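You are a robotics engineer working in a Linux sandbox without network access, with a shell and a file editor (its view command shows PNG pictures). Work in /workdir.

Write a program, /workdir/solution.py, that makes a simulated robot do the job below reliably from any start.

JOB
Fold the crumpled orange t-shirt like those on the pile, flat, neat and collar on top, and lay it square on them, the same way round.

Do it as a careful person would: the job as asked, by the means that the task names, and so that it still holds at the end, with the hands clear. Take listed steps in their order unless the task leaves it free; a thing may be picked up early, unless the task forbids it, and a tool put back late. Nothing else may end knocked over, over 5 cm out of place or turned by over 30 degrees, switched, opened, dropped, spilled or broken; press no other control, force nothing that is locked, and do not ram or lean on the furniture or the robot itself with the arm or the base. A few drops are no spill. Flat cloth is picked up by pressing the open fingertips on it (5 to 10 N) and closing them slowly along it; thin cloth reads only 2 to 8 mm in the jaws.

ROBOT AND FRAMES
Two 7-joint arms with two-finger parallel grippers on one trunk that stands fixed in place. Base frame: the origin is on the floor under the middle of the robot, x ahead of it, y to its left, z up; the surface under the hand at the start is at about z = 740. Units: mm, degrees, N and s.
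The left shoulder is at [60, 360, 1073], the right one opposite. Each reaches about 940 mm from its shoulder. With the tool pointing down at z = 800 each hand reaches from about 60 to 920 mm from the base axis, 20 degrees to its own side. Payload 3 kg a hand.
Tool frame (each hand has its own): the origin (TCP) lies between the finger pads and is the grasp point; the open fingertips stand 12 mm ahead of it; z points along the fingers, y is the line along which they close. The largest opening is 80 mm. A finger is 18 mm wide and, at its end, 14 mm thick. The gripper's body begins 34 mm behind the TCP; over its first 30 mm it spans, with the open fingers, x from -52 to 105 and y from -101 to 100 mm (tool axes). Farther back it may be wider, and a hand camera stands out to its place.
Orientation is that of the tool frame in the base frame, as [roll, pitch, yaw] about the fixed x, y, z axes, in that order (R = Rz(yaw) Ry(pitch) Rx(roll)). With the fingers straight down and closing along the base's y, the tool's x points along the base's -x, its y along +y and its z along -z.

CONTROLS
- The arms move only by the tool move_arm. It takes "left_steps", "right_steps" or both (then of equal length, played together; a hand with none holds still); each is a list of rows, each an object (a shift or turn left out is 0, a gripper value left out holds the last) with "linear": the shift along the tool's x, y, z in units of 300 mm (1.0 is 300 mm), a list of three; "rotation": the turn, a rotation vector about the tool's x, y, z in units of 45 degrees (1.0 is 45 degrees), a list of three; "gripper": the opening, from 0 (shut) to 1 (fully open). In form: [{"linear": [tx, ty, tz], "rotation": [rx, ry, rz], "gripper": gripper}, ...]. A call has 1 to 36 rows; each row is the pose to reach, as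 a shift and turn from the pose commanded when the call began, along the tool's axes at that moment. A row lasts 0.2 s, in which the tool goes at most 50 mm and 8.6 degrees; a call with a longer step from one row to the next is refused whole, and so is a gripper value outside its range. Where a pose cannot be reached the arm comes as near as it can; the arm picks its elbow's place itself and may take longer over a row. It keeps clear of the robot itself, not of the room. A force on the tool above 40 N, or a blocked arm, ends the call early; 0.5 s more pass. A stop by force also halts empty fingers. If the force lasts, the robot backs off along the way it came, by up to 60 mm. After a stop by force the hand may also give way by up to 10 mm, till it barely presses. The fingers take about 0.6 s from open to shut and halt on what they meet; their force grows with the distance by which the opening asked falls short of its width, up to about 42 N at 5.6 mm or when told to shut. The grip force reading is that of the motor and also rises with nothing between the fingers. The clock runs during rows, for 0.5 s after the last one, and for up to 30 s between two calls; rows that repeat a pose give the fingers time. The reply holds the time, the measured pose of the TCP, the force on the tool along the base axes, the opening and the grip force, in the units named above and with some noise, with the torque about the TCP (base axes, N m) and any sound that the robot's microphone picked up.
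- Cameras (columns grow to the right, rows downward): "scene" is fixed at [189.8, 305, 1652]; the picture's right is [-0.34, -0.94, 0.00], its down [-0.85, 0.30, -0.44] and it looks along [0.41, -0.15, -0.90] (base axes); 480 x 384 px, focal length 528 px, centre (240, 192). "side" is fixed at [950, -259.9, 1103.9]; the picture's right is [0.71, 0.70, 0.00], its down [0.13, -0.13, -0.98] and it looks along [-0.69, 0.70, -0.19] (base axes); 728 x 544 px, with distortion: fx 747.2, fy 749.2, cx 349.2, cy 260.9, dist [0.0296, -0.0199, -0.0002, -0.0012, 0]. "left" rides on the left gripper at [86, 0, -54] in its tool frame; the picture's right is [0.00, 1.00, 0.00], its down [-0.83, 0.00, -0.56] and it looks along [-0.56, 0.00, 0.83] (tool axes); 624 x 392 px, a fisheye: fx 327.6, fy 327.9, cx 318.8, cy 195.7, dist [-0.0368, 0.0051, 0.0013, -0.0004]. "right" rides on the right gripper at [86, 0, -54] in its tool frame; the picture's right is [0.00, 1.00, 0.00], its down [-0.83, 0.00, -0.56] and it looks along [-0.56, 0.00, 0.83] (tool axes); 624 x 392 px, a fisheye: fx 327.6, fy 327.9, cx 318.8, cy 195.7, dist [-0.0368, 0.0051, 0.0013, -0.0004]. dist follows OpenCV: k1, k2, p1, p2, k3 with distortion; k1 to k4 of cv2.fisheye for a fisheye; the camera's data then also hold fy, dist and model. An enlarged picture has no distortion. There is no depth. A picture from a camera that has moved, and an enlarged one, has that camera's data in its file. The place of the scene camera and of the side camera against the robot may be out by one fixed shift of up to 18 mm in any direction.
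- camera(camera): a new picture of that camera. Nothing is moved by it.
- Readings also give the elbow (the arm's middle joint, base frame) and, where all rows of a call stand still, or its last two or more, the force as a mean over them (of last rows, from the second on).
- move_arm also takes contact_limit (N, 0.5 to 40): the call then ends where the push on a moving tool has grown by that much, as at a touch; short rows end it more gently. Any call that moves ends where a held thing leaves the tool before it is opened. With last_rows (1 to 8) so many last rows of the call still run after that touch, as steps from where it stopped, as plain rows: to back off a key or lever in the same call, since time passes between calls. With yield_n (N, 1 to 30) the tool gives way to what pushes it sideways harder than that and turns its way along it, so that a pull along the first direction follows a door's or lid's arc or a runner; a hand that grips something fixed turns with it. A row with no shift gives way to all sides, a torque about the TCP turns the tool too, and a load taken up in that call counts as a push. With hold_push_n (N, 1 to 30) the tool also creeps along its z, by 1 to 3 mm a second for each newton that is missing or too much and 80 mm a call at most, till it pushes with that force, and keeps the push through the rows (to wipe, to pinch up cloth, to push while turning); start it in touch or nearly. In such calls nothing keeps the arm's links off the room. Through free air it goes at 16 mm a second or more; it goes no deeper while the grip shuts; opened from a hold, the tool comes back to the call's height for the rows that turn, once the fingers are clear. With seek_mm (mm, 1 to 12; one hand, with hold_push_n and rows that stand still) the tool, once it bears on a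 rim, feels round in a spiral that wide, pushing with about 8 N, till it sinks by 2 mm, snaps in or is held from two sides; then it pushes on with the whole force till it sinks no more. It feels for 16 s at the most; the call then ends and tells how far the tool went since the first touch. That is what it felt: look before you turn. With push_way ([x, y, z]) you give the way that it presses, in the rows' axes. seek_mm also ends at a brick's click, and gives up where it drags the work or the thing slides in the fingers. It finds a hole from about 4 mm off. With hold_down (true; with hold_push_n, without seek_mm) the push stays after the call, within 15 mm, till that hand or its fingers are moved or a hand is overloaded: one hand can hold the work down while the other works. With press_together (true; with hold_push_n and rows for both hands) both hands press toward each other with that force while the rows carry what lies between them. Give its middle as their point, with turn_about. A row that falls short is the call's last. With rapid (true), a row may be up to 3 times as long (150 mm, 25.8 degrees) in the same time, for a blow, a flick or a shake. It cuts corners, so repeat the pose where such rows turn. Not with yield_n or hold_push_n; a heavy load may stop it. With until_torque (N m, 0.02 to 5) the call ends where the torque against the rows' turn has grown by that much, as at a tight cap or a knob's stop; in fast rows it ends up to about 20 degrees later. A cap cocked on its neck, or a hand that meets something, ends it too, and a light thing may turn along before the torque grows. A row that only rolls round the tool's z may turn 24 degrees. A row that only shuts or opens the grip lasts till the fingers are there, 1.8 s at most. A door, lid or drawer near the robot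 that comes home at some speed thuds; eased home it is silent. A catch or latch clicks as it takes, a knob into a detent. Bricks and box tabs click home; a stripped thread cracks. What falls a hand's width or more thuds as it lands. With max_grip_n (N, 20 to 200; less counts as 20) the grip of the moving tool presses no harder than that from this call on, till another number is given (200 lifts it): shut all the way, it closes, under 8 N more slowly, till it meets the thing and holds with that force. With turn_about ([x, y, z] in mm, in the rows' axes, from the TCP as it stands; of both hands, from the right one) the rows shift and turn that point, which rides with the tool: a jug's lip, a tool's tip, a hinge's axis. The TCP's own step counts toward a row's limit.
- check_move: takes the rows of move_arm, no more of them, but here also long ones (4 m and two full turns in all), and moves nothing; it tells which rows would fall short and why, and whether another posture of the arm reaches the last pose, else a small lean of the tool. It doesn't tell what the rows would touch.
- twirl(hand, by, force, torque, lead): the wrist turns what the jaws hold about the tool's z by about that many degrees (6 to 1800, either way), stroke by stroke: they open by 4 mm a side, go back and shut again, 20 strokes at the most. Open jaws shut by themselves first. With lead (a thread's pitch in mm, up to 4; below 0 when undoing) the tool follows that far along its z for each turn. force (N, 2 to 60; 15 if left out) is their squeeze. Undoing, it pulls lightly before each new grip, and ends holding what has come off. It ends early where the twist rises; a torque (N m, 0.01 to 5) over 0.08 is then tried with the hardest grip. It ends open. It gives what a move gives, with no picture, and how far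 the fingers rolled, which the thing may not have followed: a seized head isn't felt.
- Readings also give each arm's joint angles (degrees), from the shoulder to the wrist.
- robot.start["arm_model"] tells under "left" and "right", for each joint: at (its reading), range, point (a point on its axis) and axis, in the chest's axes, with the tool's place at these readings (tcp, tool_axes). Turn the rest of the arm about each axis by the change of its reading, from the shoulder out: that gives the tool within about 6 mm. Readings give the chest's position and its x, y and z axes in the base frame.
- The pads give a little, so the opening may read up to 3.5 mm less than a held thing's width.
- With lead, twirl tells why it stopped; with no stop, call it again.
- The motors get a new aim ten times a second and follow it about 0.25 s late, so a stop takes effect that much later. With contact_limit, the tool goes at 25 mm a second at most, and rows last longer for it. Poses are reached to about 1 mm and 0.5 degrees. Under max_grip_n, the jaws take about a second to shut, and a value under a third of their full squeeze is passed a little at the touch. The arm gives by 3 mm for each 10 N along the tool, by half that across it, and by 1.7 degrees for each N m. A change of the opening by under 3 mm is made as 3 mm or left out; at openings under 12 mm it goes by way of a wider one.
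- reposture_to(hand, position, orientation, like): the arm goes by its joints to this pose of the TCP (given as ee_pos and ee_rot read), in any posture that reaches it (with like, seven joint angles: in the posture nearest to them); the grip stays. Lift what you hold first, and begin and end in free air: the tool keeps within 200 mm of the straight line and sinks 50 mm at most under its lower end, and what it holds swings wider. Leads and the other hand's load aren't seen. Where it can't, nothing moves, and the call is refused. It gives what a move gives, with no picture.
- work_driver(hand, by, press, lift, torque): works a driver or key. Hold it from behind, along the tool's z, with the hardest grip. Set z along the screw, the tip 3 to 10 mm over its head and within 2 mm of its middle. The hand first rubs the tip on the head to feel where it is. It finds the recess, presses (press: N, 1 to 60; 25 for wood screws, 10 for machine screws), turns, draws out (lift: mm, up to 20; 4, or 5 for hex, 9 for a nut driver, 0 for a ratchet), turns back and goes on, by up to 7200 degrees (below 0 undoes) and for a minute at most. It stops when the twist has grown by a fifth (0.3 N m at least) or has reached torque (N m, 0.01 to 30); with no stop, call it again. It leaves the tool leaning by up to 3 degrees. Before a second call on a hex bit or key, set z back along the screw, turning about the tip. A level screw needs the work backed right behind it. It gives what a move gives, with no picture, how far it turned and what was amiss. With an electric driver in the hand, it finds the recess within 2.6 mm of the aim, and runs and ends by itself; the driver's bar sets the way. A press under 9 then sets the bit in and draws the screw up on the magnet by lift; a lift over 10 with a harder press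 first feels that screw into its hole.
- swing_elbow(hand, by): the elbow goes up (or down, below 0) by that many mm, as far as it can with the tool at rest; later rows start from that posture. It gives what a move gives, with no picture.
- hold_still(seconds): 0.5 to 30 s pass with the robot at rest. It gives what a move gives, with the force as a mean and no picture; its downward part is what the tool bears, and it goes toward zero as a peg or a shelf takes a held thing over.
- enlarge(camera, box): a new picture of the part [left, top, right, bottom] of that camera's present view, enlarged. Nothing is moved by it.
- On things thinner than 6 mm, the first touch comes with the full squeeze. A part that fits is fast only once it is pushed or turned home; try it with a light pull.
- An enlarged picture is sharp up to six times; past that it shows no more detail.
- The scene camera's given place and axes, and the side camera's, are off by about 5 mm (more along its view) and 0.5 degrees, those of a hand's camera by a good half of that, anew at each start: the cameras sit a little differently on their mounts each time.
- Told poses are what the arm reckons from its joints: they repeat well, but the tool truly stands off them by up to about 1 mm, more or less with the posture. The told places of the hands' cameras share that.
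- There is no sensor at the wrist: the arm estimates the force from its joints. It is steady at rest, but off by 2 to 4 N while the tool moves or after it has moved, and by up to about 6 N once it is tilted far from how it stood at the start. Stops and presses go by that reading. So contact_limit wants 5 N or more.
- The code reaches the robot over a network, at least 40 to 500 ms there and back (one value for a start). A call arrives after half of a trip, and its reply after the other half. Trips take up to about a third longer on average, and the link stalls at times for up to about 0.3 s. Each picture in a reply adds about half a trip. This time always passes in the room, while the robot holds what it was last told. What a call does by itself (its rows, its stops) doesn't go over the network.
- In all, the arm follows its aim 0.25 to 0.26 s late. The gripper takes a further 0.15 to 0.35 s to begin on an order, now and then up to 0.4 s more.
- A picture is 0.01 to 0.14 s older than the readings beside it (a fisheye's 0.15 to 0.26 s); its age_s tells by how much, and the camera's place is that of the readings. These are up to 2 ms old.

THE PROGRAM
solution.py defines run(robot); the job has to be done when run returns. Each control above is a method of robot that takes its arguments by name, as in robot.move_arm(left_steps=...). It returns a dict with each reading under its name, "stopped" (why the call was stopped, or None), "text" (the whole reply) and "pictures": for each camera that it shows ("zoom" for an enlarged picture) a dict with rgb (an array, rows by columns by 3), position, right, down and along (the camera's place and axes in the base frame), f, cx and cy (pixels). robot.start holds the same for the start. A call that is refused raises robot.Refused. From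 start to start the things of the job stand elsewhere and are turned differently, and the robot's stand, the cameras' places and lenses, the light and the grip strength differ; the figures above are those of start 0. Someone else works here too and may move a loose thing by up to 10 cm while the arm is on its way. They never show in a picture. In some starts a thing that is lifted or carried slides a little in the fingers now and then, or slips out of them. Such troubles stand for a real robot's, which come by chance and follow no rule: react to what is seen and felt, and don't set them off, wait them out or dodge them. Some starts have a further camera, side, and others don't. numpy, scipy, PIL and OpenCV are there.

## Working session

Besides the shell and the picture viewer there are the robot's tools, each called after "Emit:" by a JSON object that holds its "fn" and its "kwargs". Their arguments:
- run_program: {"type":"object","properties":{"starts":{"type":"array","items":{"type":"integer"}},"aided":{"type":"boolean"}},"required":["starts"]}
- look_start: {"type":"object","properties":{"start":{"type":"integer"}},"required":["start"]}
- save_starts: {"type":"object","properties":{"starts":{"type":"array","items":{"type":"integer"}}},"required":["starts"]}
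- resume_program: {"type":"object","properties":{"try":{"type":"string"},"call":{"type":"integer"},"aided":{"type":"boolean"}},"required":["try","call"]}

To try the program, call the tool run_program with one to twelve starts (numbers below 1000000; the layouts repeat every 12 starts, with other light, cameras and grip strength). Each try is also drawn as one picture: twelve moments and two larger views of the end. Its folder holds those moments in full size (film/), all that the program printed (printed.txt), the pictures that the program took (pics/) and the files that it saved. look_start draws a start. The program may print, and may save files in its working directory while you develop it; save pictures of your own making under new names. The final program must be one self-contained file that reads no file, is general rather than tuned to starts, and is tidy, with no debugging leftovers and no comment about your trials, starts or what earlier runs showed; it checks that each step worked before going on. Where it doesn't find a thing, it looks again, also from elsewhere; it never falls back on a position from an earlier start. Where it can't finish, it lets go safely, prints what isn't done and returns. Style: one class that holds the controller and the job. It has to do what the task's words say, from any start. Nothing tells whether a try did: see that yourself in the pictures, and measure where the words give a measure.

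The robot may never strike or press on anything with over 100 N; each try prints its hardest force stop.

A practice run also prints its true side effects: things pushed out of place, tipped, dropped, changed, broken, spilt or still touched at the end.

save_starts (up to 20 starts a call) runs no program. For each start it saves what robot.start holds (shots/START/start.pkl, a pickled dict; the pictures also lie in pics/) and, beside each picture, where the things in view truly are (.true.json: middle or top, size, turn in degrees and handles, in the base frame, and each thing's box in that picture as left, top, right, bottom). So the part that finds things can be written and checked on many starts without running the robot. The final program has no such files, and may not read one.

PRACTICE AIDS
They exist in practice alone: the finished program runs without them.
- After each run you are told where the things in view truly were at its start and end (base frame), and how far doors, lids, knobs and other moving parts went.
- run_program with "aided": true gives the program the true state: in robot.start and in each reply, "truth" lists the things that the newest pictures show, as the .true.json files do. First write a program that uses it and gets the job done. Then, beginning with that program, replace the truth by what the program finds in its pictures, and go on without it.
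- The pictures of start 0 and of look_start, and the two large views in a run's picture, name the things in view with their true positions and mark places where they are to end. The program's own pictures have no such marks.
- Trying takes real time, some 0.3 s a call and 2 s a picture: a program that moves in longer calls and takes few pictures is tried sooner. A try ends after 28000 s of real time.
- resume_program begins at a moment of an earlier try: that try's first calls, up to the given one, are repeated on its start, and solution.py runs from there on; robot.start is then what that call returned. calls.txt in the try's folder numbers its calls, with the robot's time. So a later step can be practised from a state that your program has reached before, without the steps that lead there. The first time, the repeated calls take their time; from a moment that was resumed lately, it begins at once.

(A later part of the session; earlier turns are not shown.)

```bash
cd /workdir && cat tmp/dev.py; ls runs; ls runs/013*; cat tmp/maps.py tmp/cat.py
```

```text
import time as _time
class _Count:
    def __init__(self, robot): self._r = robot; self.n = 0
    def __getattr__(self, k):
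        v = getattr(self._r, k)
        if k in ("move_arm", "camera", "enlarge", "hold_still", "check_move", "reposture_to", "swing_elbow"):
            def f(**kw):
                self.n += 1
                r = v(**kw)
                if k != "camera":
                    with open("full.txt", "a") as f: print(f"--- #{self.n} {k}", {a: (len(b) if a.endswith("steps") else b) for a, b in kw.items()}, "\n" + r["text"], file=f)
                return r
            return f
        return v

class Dev(ShirtFolder):
    t0 = _time.time(); k = 0
    def note(self, tag, *what):
        r = self.state
        np.set_printoptions(precision=1, suppress=True, legacy="1.25")
        with open("log.txt", "a") as f:
            if tag == "move":
                tail = [t for t in r["text"].split("chest axes")[1].split("\n")[1:] if t and "so far" not in t and "as much as was asked" not in t]
                tail += [t.replace("out of reach, approached as far as the arm can", "SHORT") for t in r["text"].split("\n") if "out of reach" in t]
                print(f"  #{self.robot.n} t={r['time']} ({_time.time()-self.t0:.0f})", *[f"{s[0]}{np.round(r[s+'_ee_pos'],0).astype(int).tolist()} F{np.round(r[s+'_contact_force']).astype(int).tolist()} o{r[s+'_opening']} j{np.round(r[s+'_joint angles'])[[2,3,5,6]].astype(int).tolist()}".replace(", ", ",") for s in HANDS], *(["!!", tail] if tail else []), file=f)
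                t = r.get("truth")
                for x in (t.get("things") if isinstance(t, dict) else t) or []:
                    if x["name"] == "orange t-shirt" and self.holding: print("      T", np.int32(x["own_corners"]).tolist(), x["neck"], file=f)
            elif tag == "snap":
                self.robot.camera(camera="side" if "side" in self.robot.start["pictures"] else "scene"); print("  snap", self.robot.n, file=f)
            elif tag == "map":
                Dev.k += 1
                cv2.imwrite(f"map{Dev.k:02d}.png", np.dstack([what[0][:, :, ::-1], 254 + what[1]]).astype(np.uint8))
                print(f"map {Dev.k} after call {self.robot.n}", file=f)
            else:
                print(tag, *[round(w, 1) if isinstance(w, float) else w for w in what], file=f)

def run(robot):
    Dev(_Count(robot)).run()
002_start2
003_start7
003_start9
004_start0
004_start1
004_start10
004_start11
004_start2
004_start3
004_start4
004_start5
004_start6
004_start7
004_start8
004_start9
005_start2
006_start0
006_start11
006_start2
006_start5
006_start8
007_start0
008_start2
009_start14
010_start2
011_start2
012_start2
013_start0
013_start1
013_start11
013_start14
013_start3
013_start4
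013_start5
013_start7
013_start8
runs/013_start0:
calls.txt
film
film.png
full.txt
log.txt
map01.png
map02.png
map03.png
map04.png
map05.png
map06.png
map07.png
pics
printed.txt
solution.py

runs/013_start1:
calls.txt
film
film.png
full.txt
log.txt
map01.png
map02.png
map03.png
map04.png
map05.png
map06.png
pics
printed.txt
solution.py

runs/013_start11:
calls.txt
film
film.png
full.txt
log.txt
map01.png
map02.png
map03.png
map04.png
map05.png
pics
printed.txt
solution.py

runs/013_start14:
calls.txt
film
film.png
full.txt
log.txt
map01.png
map02.png
map03.png
map04.png
map05.png
map06.png
pics
printed.txt
solution.py

runs/013_start3:
calls.txt
film
film.png
full.txt
log.txt
map01.png
map02.png
map03.png
pics
printed.txt
solution.py

runs/013_start4:
calls.txt
film
film.png
full.txt
log.txt
map01.png
map02.png
map03.png
pics
printed.txt
solution.py

runs/013_start5:
calls.txt
film
film.png
full.txt
log.txt
map01.png
map02.png
map03.png
pics
printed.txt
solution.py

runs/013_start7:
calls.txt
film
film.png
full.txt
log.txt
map01.png
map02.png
map03.png
map04.png
map05.png
map06.png
map07.png
pics
printed.txt
solution.py

runs/013_start8:
calls.txt
film
film.png
full.txt
log.txt
map01.png
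map02.png
map03.png
pics
printed.txt
solution.py
import sys, cv2, numpy as np
# usage: maps.py COLS files...   crops around the shirt with a grid
cols=int(sys.argv[1]); fs=sys.argv[2:]
Z=1.0 if cols>=4 else 1.3 if cols==3 else 1.8
ims=[]
for f in fs:
    a=cv2.imread(f,-1); m=a[...,3]==255; im=a[...,:3].copy()
    r,c=np.nonzero(m); c0=int(np.clip((c.min()+c.max())//2-225,0,im.shape[1]-480)); r0=90
    im=cv2.resize(im[r0:510,c0:c0+480],None,fx=Z,fy=Z,interpolation=cv2.INTER_CUBIC)
    for x in range(200,1100,100):
        rr=int(((1200-x)/2-r0)*Z); cv2.putText(im,str(x),(0,rr+4),0,0.35,(255,0,0),1)
        for y in range(-1000,1100,100):
            cc=int(((1050-y)/2-c0)*Z); cv2.drawMarker(im,(cc,rr),(255,80,0),cv2.MARKER_CROSS,5,1)
            if x==1000: cv2.putText(im,str(y),(cc-10,30),0,0.35,(255,0,0),1)
    cv2.putText(im,f.replace('runs/','').replace('.png',''),(3,im.shape[0]-5),0,0.5,(255,0,255),1); ims.append(im)
while len(ims)%cols: ims.append(ims[0]*0)
cv2.imwrite('tmp/c.png',np.vstack([np.hstack(ims[i:i+cols]) for i in range(0,len(ims),cols)]))
import sys, cv2, numpy as np
cols=int(sys.argv[1]); W=int(sys.argv[2]); fs=sys.argv[3:]
ims=[]
for f in fs:
    im=cv2.imread(f); im=cv2.resize(im,(W,int(im.shape[0]*W/im.shape[1])),interpolation=cv2.INTER_AREA if W<im.shape[1] else cv2.INTER_CUBIC)
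    cv2.putText(im,'/'.join(x for x in f.split('/')[1:] if x!='pics')[-40:],(3,14),0,0.45,(255,0,255),1); ims.append(im)
H=max(i.shape[0] for i in ims)
ims=[np.pad(i,((0,H-i.shape[0]),(0,0),(0,0))) for i in ims]
while len(ims)%cols: ims.append(ims[0]*0)
cv2.imwrite('tmp/c.png',np.vstack([np.hstack(ims[i:i+cols]) for i in range(0,len(ims),cols)]))
```

```bash
cd /workdir && sed -n 305,352p main.py; python tmp/maps.py 3 runs/013_start0/map0[1-6].png
```

```text
        bright = np.percentile(grey[(cv2.dilate(cloth, disc(60)) > cv2.dilate(cloth, disc(30)))], 60)
        top = (grey > 0.66 * bright) | (cv2.dilate(cloth, disc(12)) > 0)
        top = blobs(cv2.morphologyEx(top.astype(np.uint8), cv2.MORPH_OPEN, disc(10)))[0]
        self.near_edge = np.median(np.where(top, MAP_X, np.inf).min(axis=0)[top.any(axis=0)])
        front = top.any(axis=1) & (MAP_X[:, 0] < self.near_edge + 350)
        self.left_edge = np.median(np.where(top, MAP_Y, -np.inf).max(axis=1)[front])
        self.right_edge = np.median(np.where(top, MAP_Y, np.inf).min(axis=1)[front])
        self.note("table", self.near_edge, self.left_edge, self.right_edge)

    def find_pile(self):
        def fill(mask):
            (_, _), (a, b), _ = cv2.minAreaRect(np.float32(outline_of(mask)))
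            return mask.sum() * CELL ** 2 / (a * b)
        mask = max(blobs(self.orange(self.merged(35.0)), 40000), key=fill)
        self.pile, self.pile_size = self.rectangle(mask, 0.0)
        self.pile_mask = cv2.dilate(mask.astype(np.uint8), disc(14)) > 0
        self.note("pile", self.pile.origin, self.pile.angle, self.pile_size)

    @staticmethod
    def rectangle(mask, angle_near):
        centre, (a, b), angle = cv2.minAreaRect(np.float32(outline_of(mask)))
        return Frame(centre, nearest_turn(angle if a > b else angle + 90, angle_near, 180.0)), (max(a, b), min(a, b))

    def shirt_in(self, colour):
        found = blobs(self.orange(colour) & ~self.pile_mask & (MAP_Y > self.right_edge))
        if not found:
            raise Setback("the shirt is not in view")
        self.note("map", colour, found[0])
        return found[0]

    def look_at_work(self, height=4.0):
        x, y = self.work
        return self.shirt_in(self.look({"left": (x + 80, y + 500), "right": (x + 40, y)}, height))

    @staticmethod
    def tips(mask):
        """The pointed ends of an outline, most prominent first."""
        outline, middle = outline_of(mask), points_of(mask).mean(axis=0)
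        kernel = disc(70).astype(np.float32)
        around = cv2.filter2D(mask.astype(np.float32), -1, kernel / kernel.sum())
        score = np.linalg.norm(outline - middle, axis=1) - 400 * sample(around, outline)
        found = []
        while len(found) < 4 and np.isfinite(score.max()):
            found.append(outline[np.argmax(score)])
            score[np.linalg.norm(outline - found[-1], axis=1) < 200] = -np.inf
        return found

    @staticmethod
```

View /workdir/tmp/c.png

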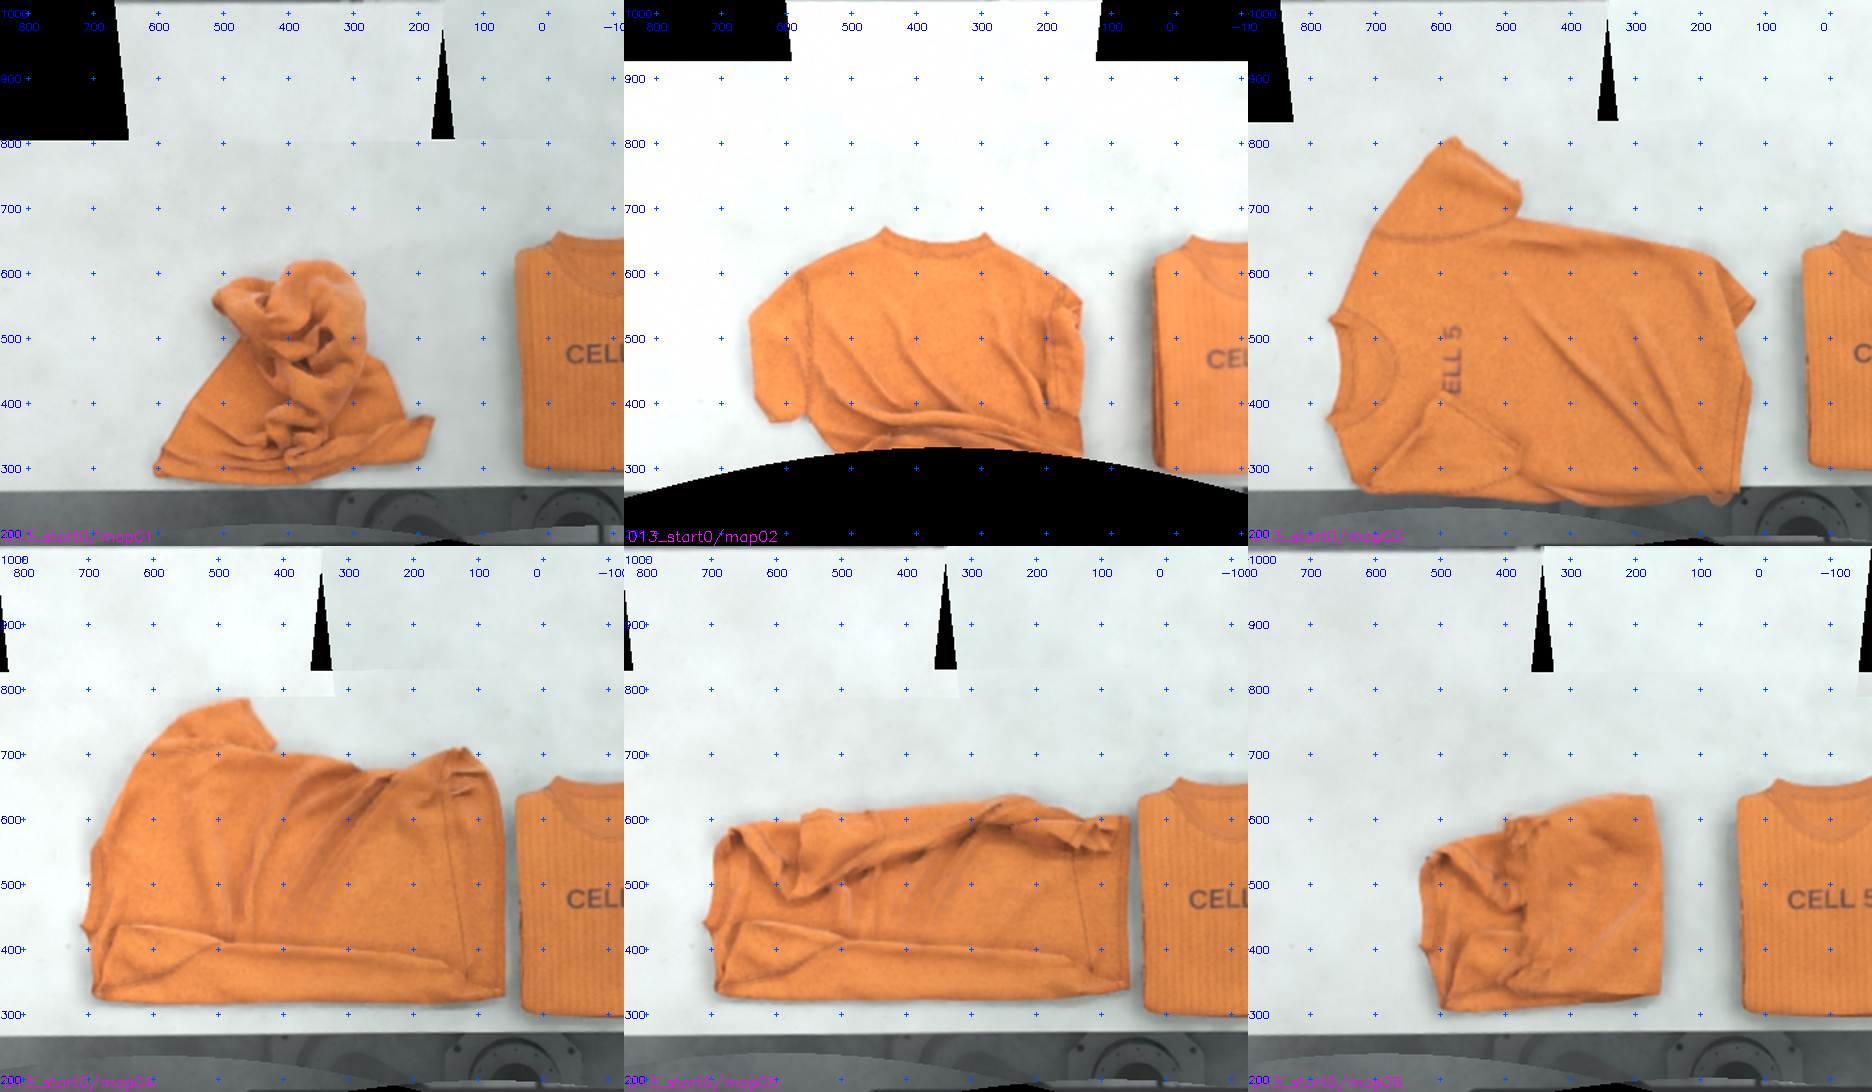

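View /workdir/runs/013_start0/film.png

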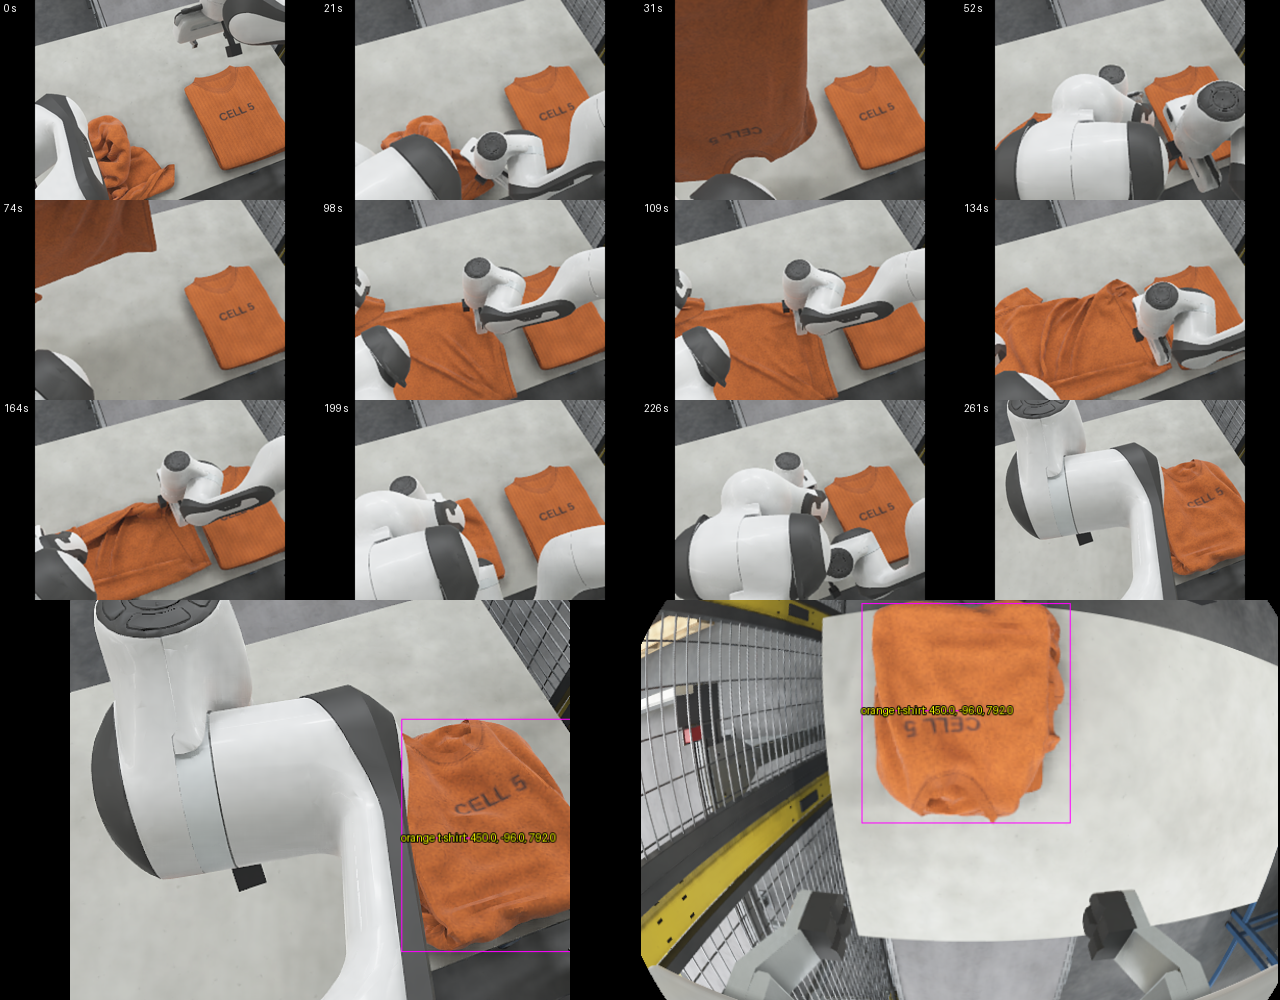

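```bash
cd /workdir && ls runs/013_start0/pics | grep -v json | tr '\n' ' '; grep -v "^      T" runs/013_start0/log.txt | sed -n 1,75p | cut -c1-210; which gcc cc g++ clang tcc; python -c "import numba" ; python -c "import mujoco"; pip list 2>/dev/null | head -50
```

```text
000_left.png 000_right.png 000_scene.png 000_side.png 002_left.png 003_right.png 016_side.png 019_side.png 028_left.png 041_side.png 044_side.png 049_left.png 050_right.png 064_side.png 067_side.png 069_side.png 074_left.png 075_right.png 085_side.png 089_left.png 090_right.png 103_side.png 108_left.png 109_right.png 119_side.png 121_side.png 128_right.png   #1 t=2.0 (1) l[450,415,1291] F[2,-1,0] o80.1 j[8,102,109,-10] r[450,-86,1292] F[0,-1,0] o80.1 j[3,89,108,33]
table 270.0 922.0 -380.0
pile [477. -95.] 0.0 (354.0, 282.0)
work [456.6  91. ]
map 1 after call 3
  #4 t=8.0 (8) l[308,581,862] F[1,-2,0] o55.9 j[-28,164,31,-94] r[359,203,862] F[0,-1,0] o55.9 j[17,107,42,-53]
  #5 t=10.0 (9) l[308,581,862] F[0,-1,0] o55.9 j[-61,163,33,-82] r[360,203,862] F[0,-1,0] o55.9 j[17,107,42,-53]
  #6 t=11.8 (10) l[309,580,782] F[2,-1,1] o55.9 j[-40,160,16,-133] r[360,203,781] F[0,1,-2] o55.9 j[14,105,35,-51]
  #7 t=15.4 (26) l[309,580,754] F[0,-1,2] o55.9 j[-24,157,10,-150] r[359,203,754] F[-1,-1,1] o55.9 j[14,104,33,-50]
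  #8 t=16.6 (34) l[309,580,754] F[0,-1,2] o55.9 j[-24,157,10,-150] r[359,203,754] F[-1,-1,2] o55.9 j[14,104,33,-50]
  #9 t=18.2 (45) l[308,580,753] F[0,-1,4] o26.4 j[-24,157,10,-151] r[360,203,754] F[-1,-1,2] o26.2 j[14,104,33,-51]
  #10 t=20.6 (63) l[308,580,754] F[1,-1,5] o4.4 j[-23,157,10,-152] r[360,203,754] F[0,-1,3] o4.4 j[14,104,33,-51]
  #11 t=26.2 (125) l[507,601,1453] F[1,-3,-1] o4.4 j[-62,49,119,-126] r[511,158,1452] F[-1,3,-2] o4.2 j[16,46,81,-39]
  snap 12
  #13 t=31.2 (174) l[504,603,1452] F[1,-4,0] o4.4 j[-56,50,118,-124] r[510,159,1451] F[-2,1,0] o4.2 j[18,46,81,-39]
  snap 14
  #15 t=34.3 (209) l[705,601,1444] F[0,-3,1] o4.4 j[-49,49,81,-118] r[711,159,1440] F[-3,3,-2] o4.2 j[13,46,33,-47]
  #16 t=38.6 (257) l[309,603,1061] F[0,-3,1] o4.4 j[-43,152,71,-106] r[311,158,1062] F[-1,2,0] o4.2 j[22,113,62,-24]
  #17 t=40.1 (278) l[309,604,1062] F[0,-1,1] o40.5 j[-43,152,71,-106] r[311,158,1062] F[0,-1,0] o4.2 j[22,113,61,-24]
  #18 t=41.9 (296) l[308,603,1142] F[2,0,0] o40.5 j[-37,143,82,-107] r[311,158,1062] F[0,0,0] o4.2 j[22,113,61,-24]
  #19 t=43.2 (307) l[308,603,1141] F[1,-1,1] o40.5 j[-37,143,82,-107] r[310,88,1012] F[0,1,0] o4.2 j[21,130,52,-30]
  #20 t=46.7 (341) l[567,360,1292] F[-1,-1,1] o80.1 j[-7,78,112,0] r[311,89,1012] F[-2,1,-1] o4.2 j[21,130,52,-30]
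map 2 after call 21
shoulder [558. 188.]
  #22 t=50.8 (384) l[557,188,863] F[1,-1,1] o50.0 j[14,132,32,25] r[311,89,1012] F[0,0,0] o4.2 j[21,130,52,-30]
  #23 t=52.4 (399) l[558,188,766] F[1,0,0] o50.0 j[9,130,21,29] r[311,88,1012] F[0,-1,-1] o4.2 j[21,130,52,-30]
  #24 t=54.9 (419) l[558,188,754] F[0,-1,4] o50.0 j[8,129,19,29] r[311,88,1012] F[0,-1,-1] o4.2 j[21,130,52,-30]
  #25 t=56.8 (437) l[558,188,754] F[1,-3,4] o25.3 j[8,129,19,30] r[311,89,1012] F[0,-1,-1] o4.2 j[21,130,52,-30]
  #26 t=62.6 (490) l[558,188,754] F[2,-2,5] o4.1 j[8,129,19,30] r[311,88,1012] F[-1,-1,0] o4.2 j[21,130,52,-30]
  #27 t=68.4 (564) l[703,587,1366] F[0,0,1] o4.1 j[-7,50,90,69] r[705,115,1367] F[-2,-1,-1] o4.1 j[13,48,57,-50]
  #28 t=74.5 (616) l[702,716,1366] F[2,-2,0] o4.1 j[-9,50,76,58] r[705,115,1367] F[-1,2,0] o4.1 j[14,48,57,-50]
stretched 600.0
  #29 t=76.5 (633) l[842,705,1322] F[1,0,1] o4.1 j[-9,49,40,64] r[786,115,1367] F[-1,2,-1] o4.1 j[12,47,28,-52]
  snap 30
  #31 t=82.7 (697) l[292,703,786] F[2,-2,0] o4.1 j[-11,152,12,22] r[250,116,787] F[1,0,0] o4.1 j[14,133,22,-9]
  snap 32
  #33 t=84.7 (717) l[292,703,786] F[2,-1,0] o40.0 j[-11,152,12,22] r[250,117,787] F[1,-1,0] o40.0 j[14,133,22,-9]
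  #34 t=86.7 (730) l[278,704,866] F[1,-2,-1] o40.0 j[-20,155,24,32] r[237,116,866] F[-1,0,0] o40.0 j[20,136,31,-13]
  #35 t=91.0 (735) l[474,591,1292] F[2,-3,-1] o80.1 j[-8,89,108,-27] r[437,91,1292] F[0,-1,0] o80.1 j[12,60,112,51]
map 3 after call 37
body [375.8 162.3] 78.9
grips 39.0 -189.0 516.0 -272.0 -343.0
  #38 t=96.0 (742) l[740,616,862] F[0,-2,1] o40.0 j[2,82,53,-120] r[569,165,863] F[-1,-1,0] o40.0 j[14,80,54,-26]
  #39 t=97.8 (746) l[740,616,766] F[0,-2,1] o40.0 j[2,79,46,-120] r[569,165,766] F[0,0,-1] o40.0 j[12,77,47,-26]
  #40 t=100.4 (766) l[740,616,754] F[2,-2,1] o40.0 j[2,78,45,-120] r[570,166,757] F[-2,0,2] o40.0 j[12,76,47,-26]
  #41 t=101.5 (774) l[742,616,753] F[1,-1,3] o40.0 j[3,78,44,-120] r[570,165,757] F[-1,1,2] o40.0 j[12,76,47,-26]
  #42 t=103.4 (788) l[742,616,753] F[1,-1,3] o20.2 j[3,78,45,-120] r[569,165,756] F[-2,0,6] o20.4 j[12,76,46,-26]
  #43 t=109.2 (827) l[742,616,753] F[0,-1,2] o2.6 j[3,78,45,-120] r[569,165,756] F[-1,0,6] o2.9 j[12,77,46,-26]
  #44 t=114.1 (861) l[714,589,1403] F[2,0,0] o2.6 j[4,49,84,-109] r[712,115,1345] F[-2,-1,-2] o2.7 j[17,50,56,-49]
  #45 t=117.9 (881) l[713,658,1403] F[1,-3,-1] o2.6 j[3,48,78,-115] r[712,116,1345] F[-2,1,-1] o2.6 j[17,50,56,-49]
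stretched 543.7
  #46 t=120.1 (894) l[854,647,1404] F[1,0,0] o2.4 j[3,48,33,-109] r[792,116,1346] F[-2,2,-2] o2.6 j[14,49,26,-50]
  snap 47
  #48 t=126.7 (932) l[212,647,785] F[3,-3,0] o2.4 j[-14,164,14,-162] r[270,116,785] F[1,1,-1] o2.6 j[17,132,23,-9]
  snap 49
  #50 t=130.3 (953) l[421,646,767] F[0,-2,2] o2.4 j[-5,142,14,-136] r[362,115,767] F[-1,1,1] o2.6 j[16,122,26,-18]
  snap 51
  #52 t=132.3 (966) l[421,647,767] F[0,-1,1] o40.5 j[-5,142,14,-136] r[362,115,766] F[-2,-1,1] o39.6 j[15,122,26,-17]
  #53 t=134.4 (974) l[479,648,847] F[1,-1,0] o40.5 j[-8,136,28,-128] r[420,115,847] F[-1,-1,-1] o39.6 j[20,117,37,-26]
  #54 t=138.6 (976) l[475,593,1291] F[0,-3,-1] o80.1 j[-6,88,109,-27] r[434,91,1291] F[-1,-1,-1] o79.6 j[17,61,111,52]
map 4 after call 56
body [449.8  61.5] 90.4
grips 46.0 -206.0 497.0 -272.0 -334.0
  #57 t=144.2 (982) l[717,562,862] F[1,-3,0] o40.0 j[4,94,47,-105] r[655,108,862] F[0,-1,-1] o39.6 j[19,70,59,-44]
  #58 t=146.1 (986) l[718,561,766] F[1,-1,0] o40.0 j[4,92,40,-104] r[655,108,766] F[-1,0,0] o39.6 j[17,66,53,-44]
  #59 t=148.9 (1002) l[718,561,754] F[1,-1,2] o40.0 j[4,91,39,-104] r[656,108,754] F[-1,-1,4] o39.6 j[17,65,52,-44]
  #60 t=154.8 (1032) l[717,561,753] F[1,-1,2] o20.2 j[4,91,39,-104] r[656,108,753] F[-1,-1,4] o19.9 j[17,66,52,-44]
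  #61 t=160.6 (1064) l[718,561,753] F[0,-1,3] o4.1 j[4,91,39,-104] r[656,108,753] F[-1,-1,4] o3.1 j[16,65,52,-44]
near fold [129.6 127.7]
  #62 t=164.5 (1085) l[506,560,768] F[0,-1,0] o4.2 j[3,137,16,-110] r[572,107,767] F[0,0,0] o3.1 j[17,89,42,-36]
  snap 63
  #64 t=166.4 (1098) l[506,560,768] F[0,-1,0] o40.1 j[3,137,16,-110] r[572,107,767] F[0,0,0] o40.0 j[17,89,42,-36]
  #65 t=168.5 (1109) l[447,559,846] F[2,-1,-1] o40.1 j[6,150,23,-116] r[513,107,847] F[0,0,-2] o40.0 j[19,104,43,-34]
  #66 t=172.2 (1111) l[475,592,1291] F[1,-2,1] o80.1 j[9,88,109,-28] r[434,90,1291] F[-1,-1,1] o80.1 j[18,61,111,52]
map 5 after call 68which: no gcc in (/usr/local/sbin:/usr/local/bin:/usr/sbin:/usr/bin:/sbin:/bin)
which: no cc in (/usr/local/sbin:/usr/local/bin:/usr/sbin:/usr/bin:/sbin:/bin)
which: no g++ in (/usr/local/sbin:/usr/local/bin:/usr/sbin:/usr/bin:/sbin:/bin)
which: no clang in (/usr/local/sbin:/usr/local/bin:/usr/sbin:/usr/bin:/sbin:/bin)
which: no tcc in (/usr/local/sbin:/usr/local/bin:/usr/sbin:/usr/bin:/sbin:/bin)
Traceback (most recent call last):
  File "<string>", line 1, in <module>
    import numba
ModuleNotFoundError: No module named 'numba'
```

```bash
cd /workdir && python tmp/cat.py 3 640 runs/013_start0/pics/{016,041,044,064,067,119}_side.png; cp tmp/c.png tmp/c1.png; python tmp/maps.py 4 runs/013_start{1,14,7,11}/map02.png runs/013_start{1,14,7,11}/map03.png runs/013_start{1,14,7,11}/map04.png
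```

```text
(no output)
```

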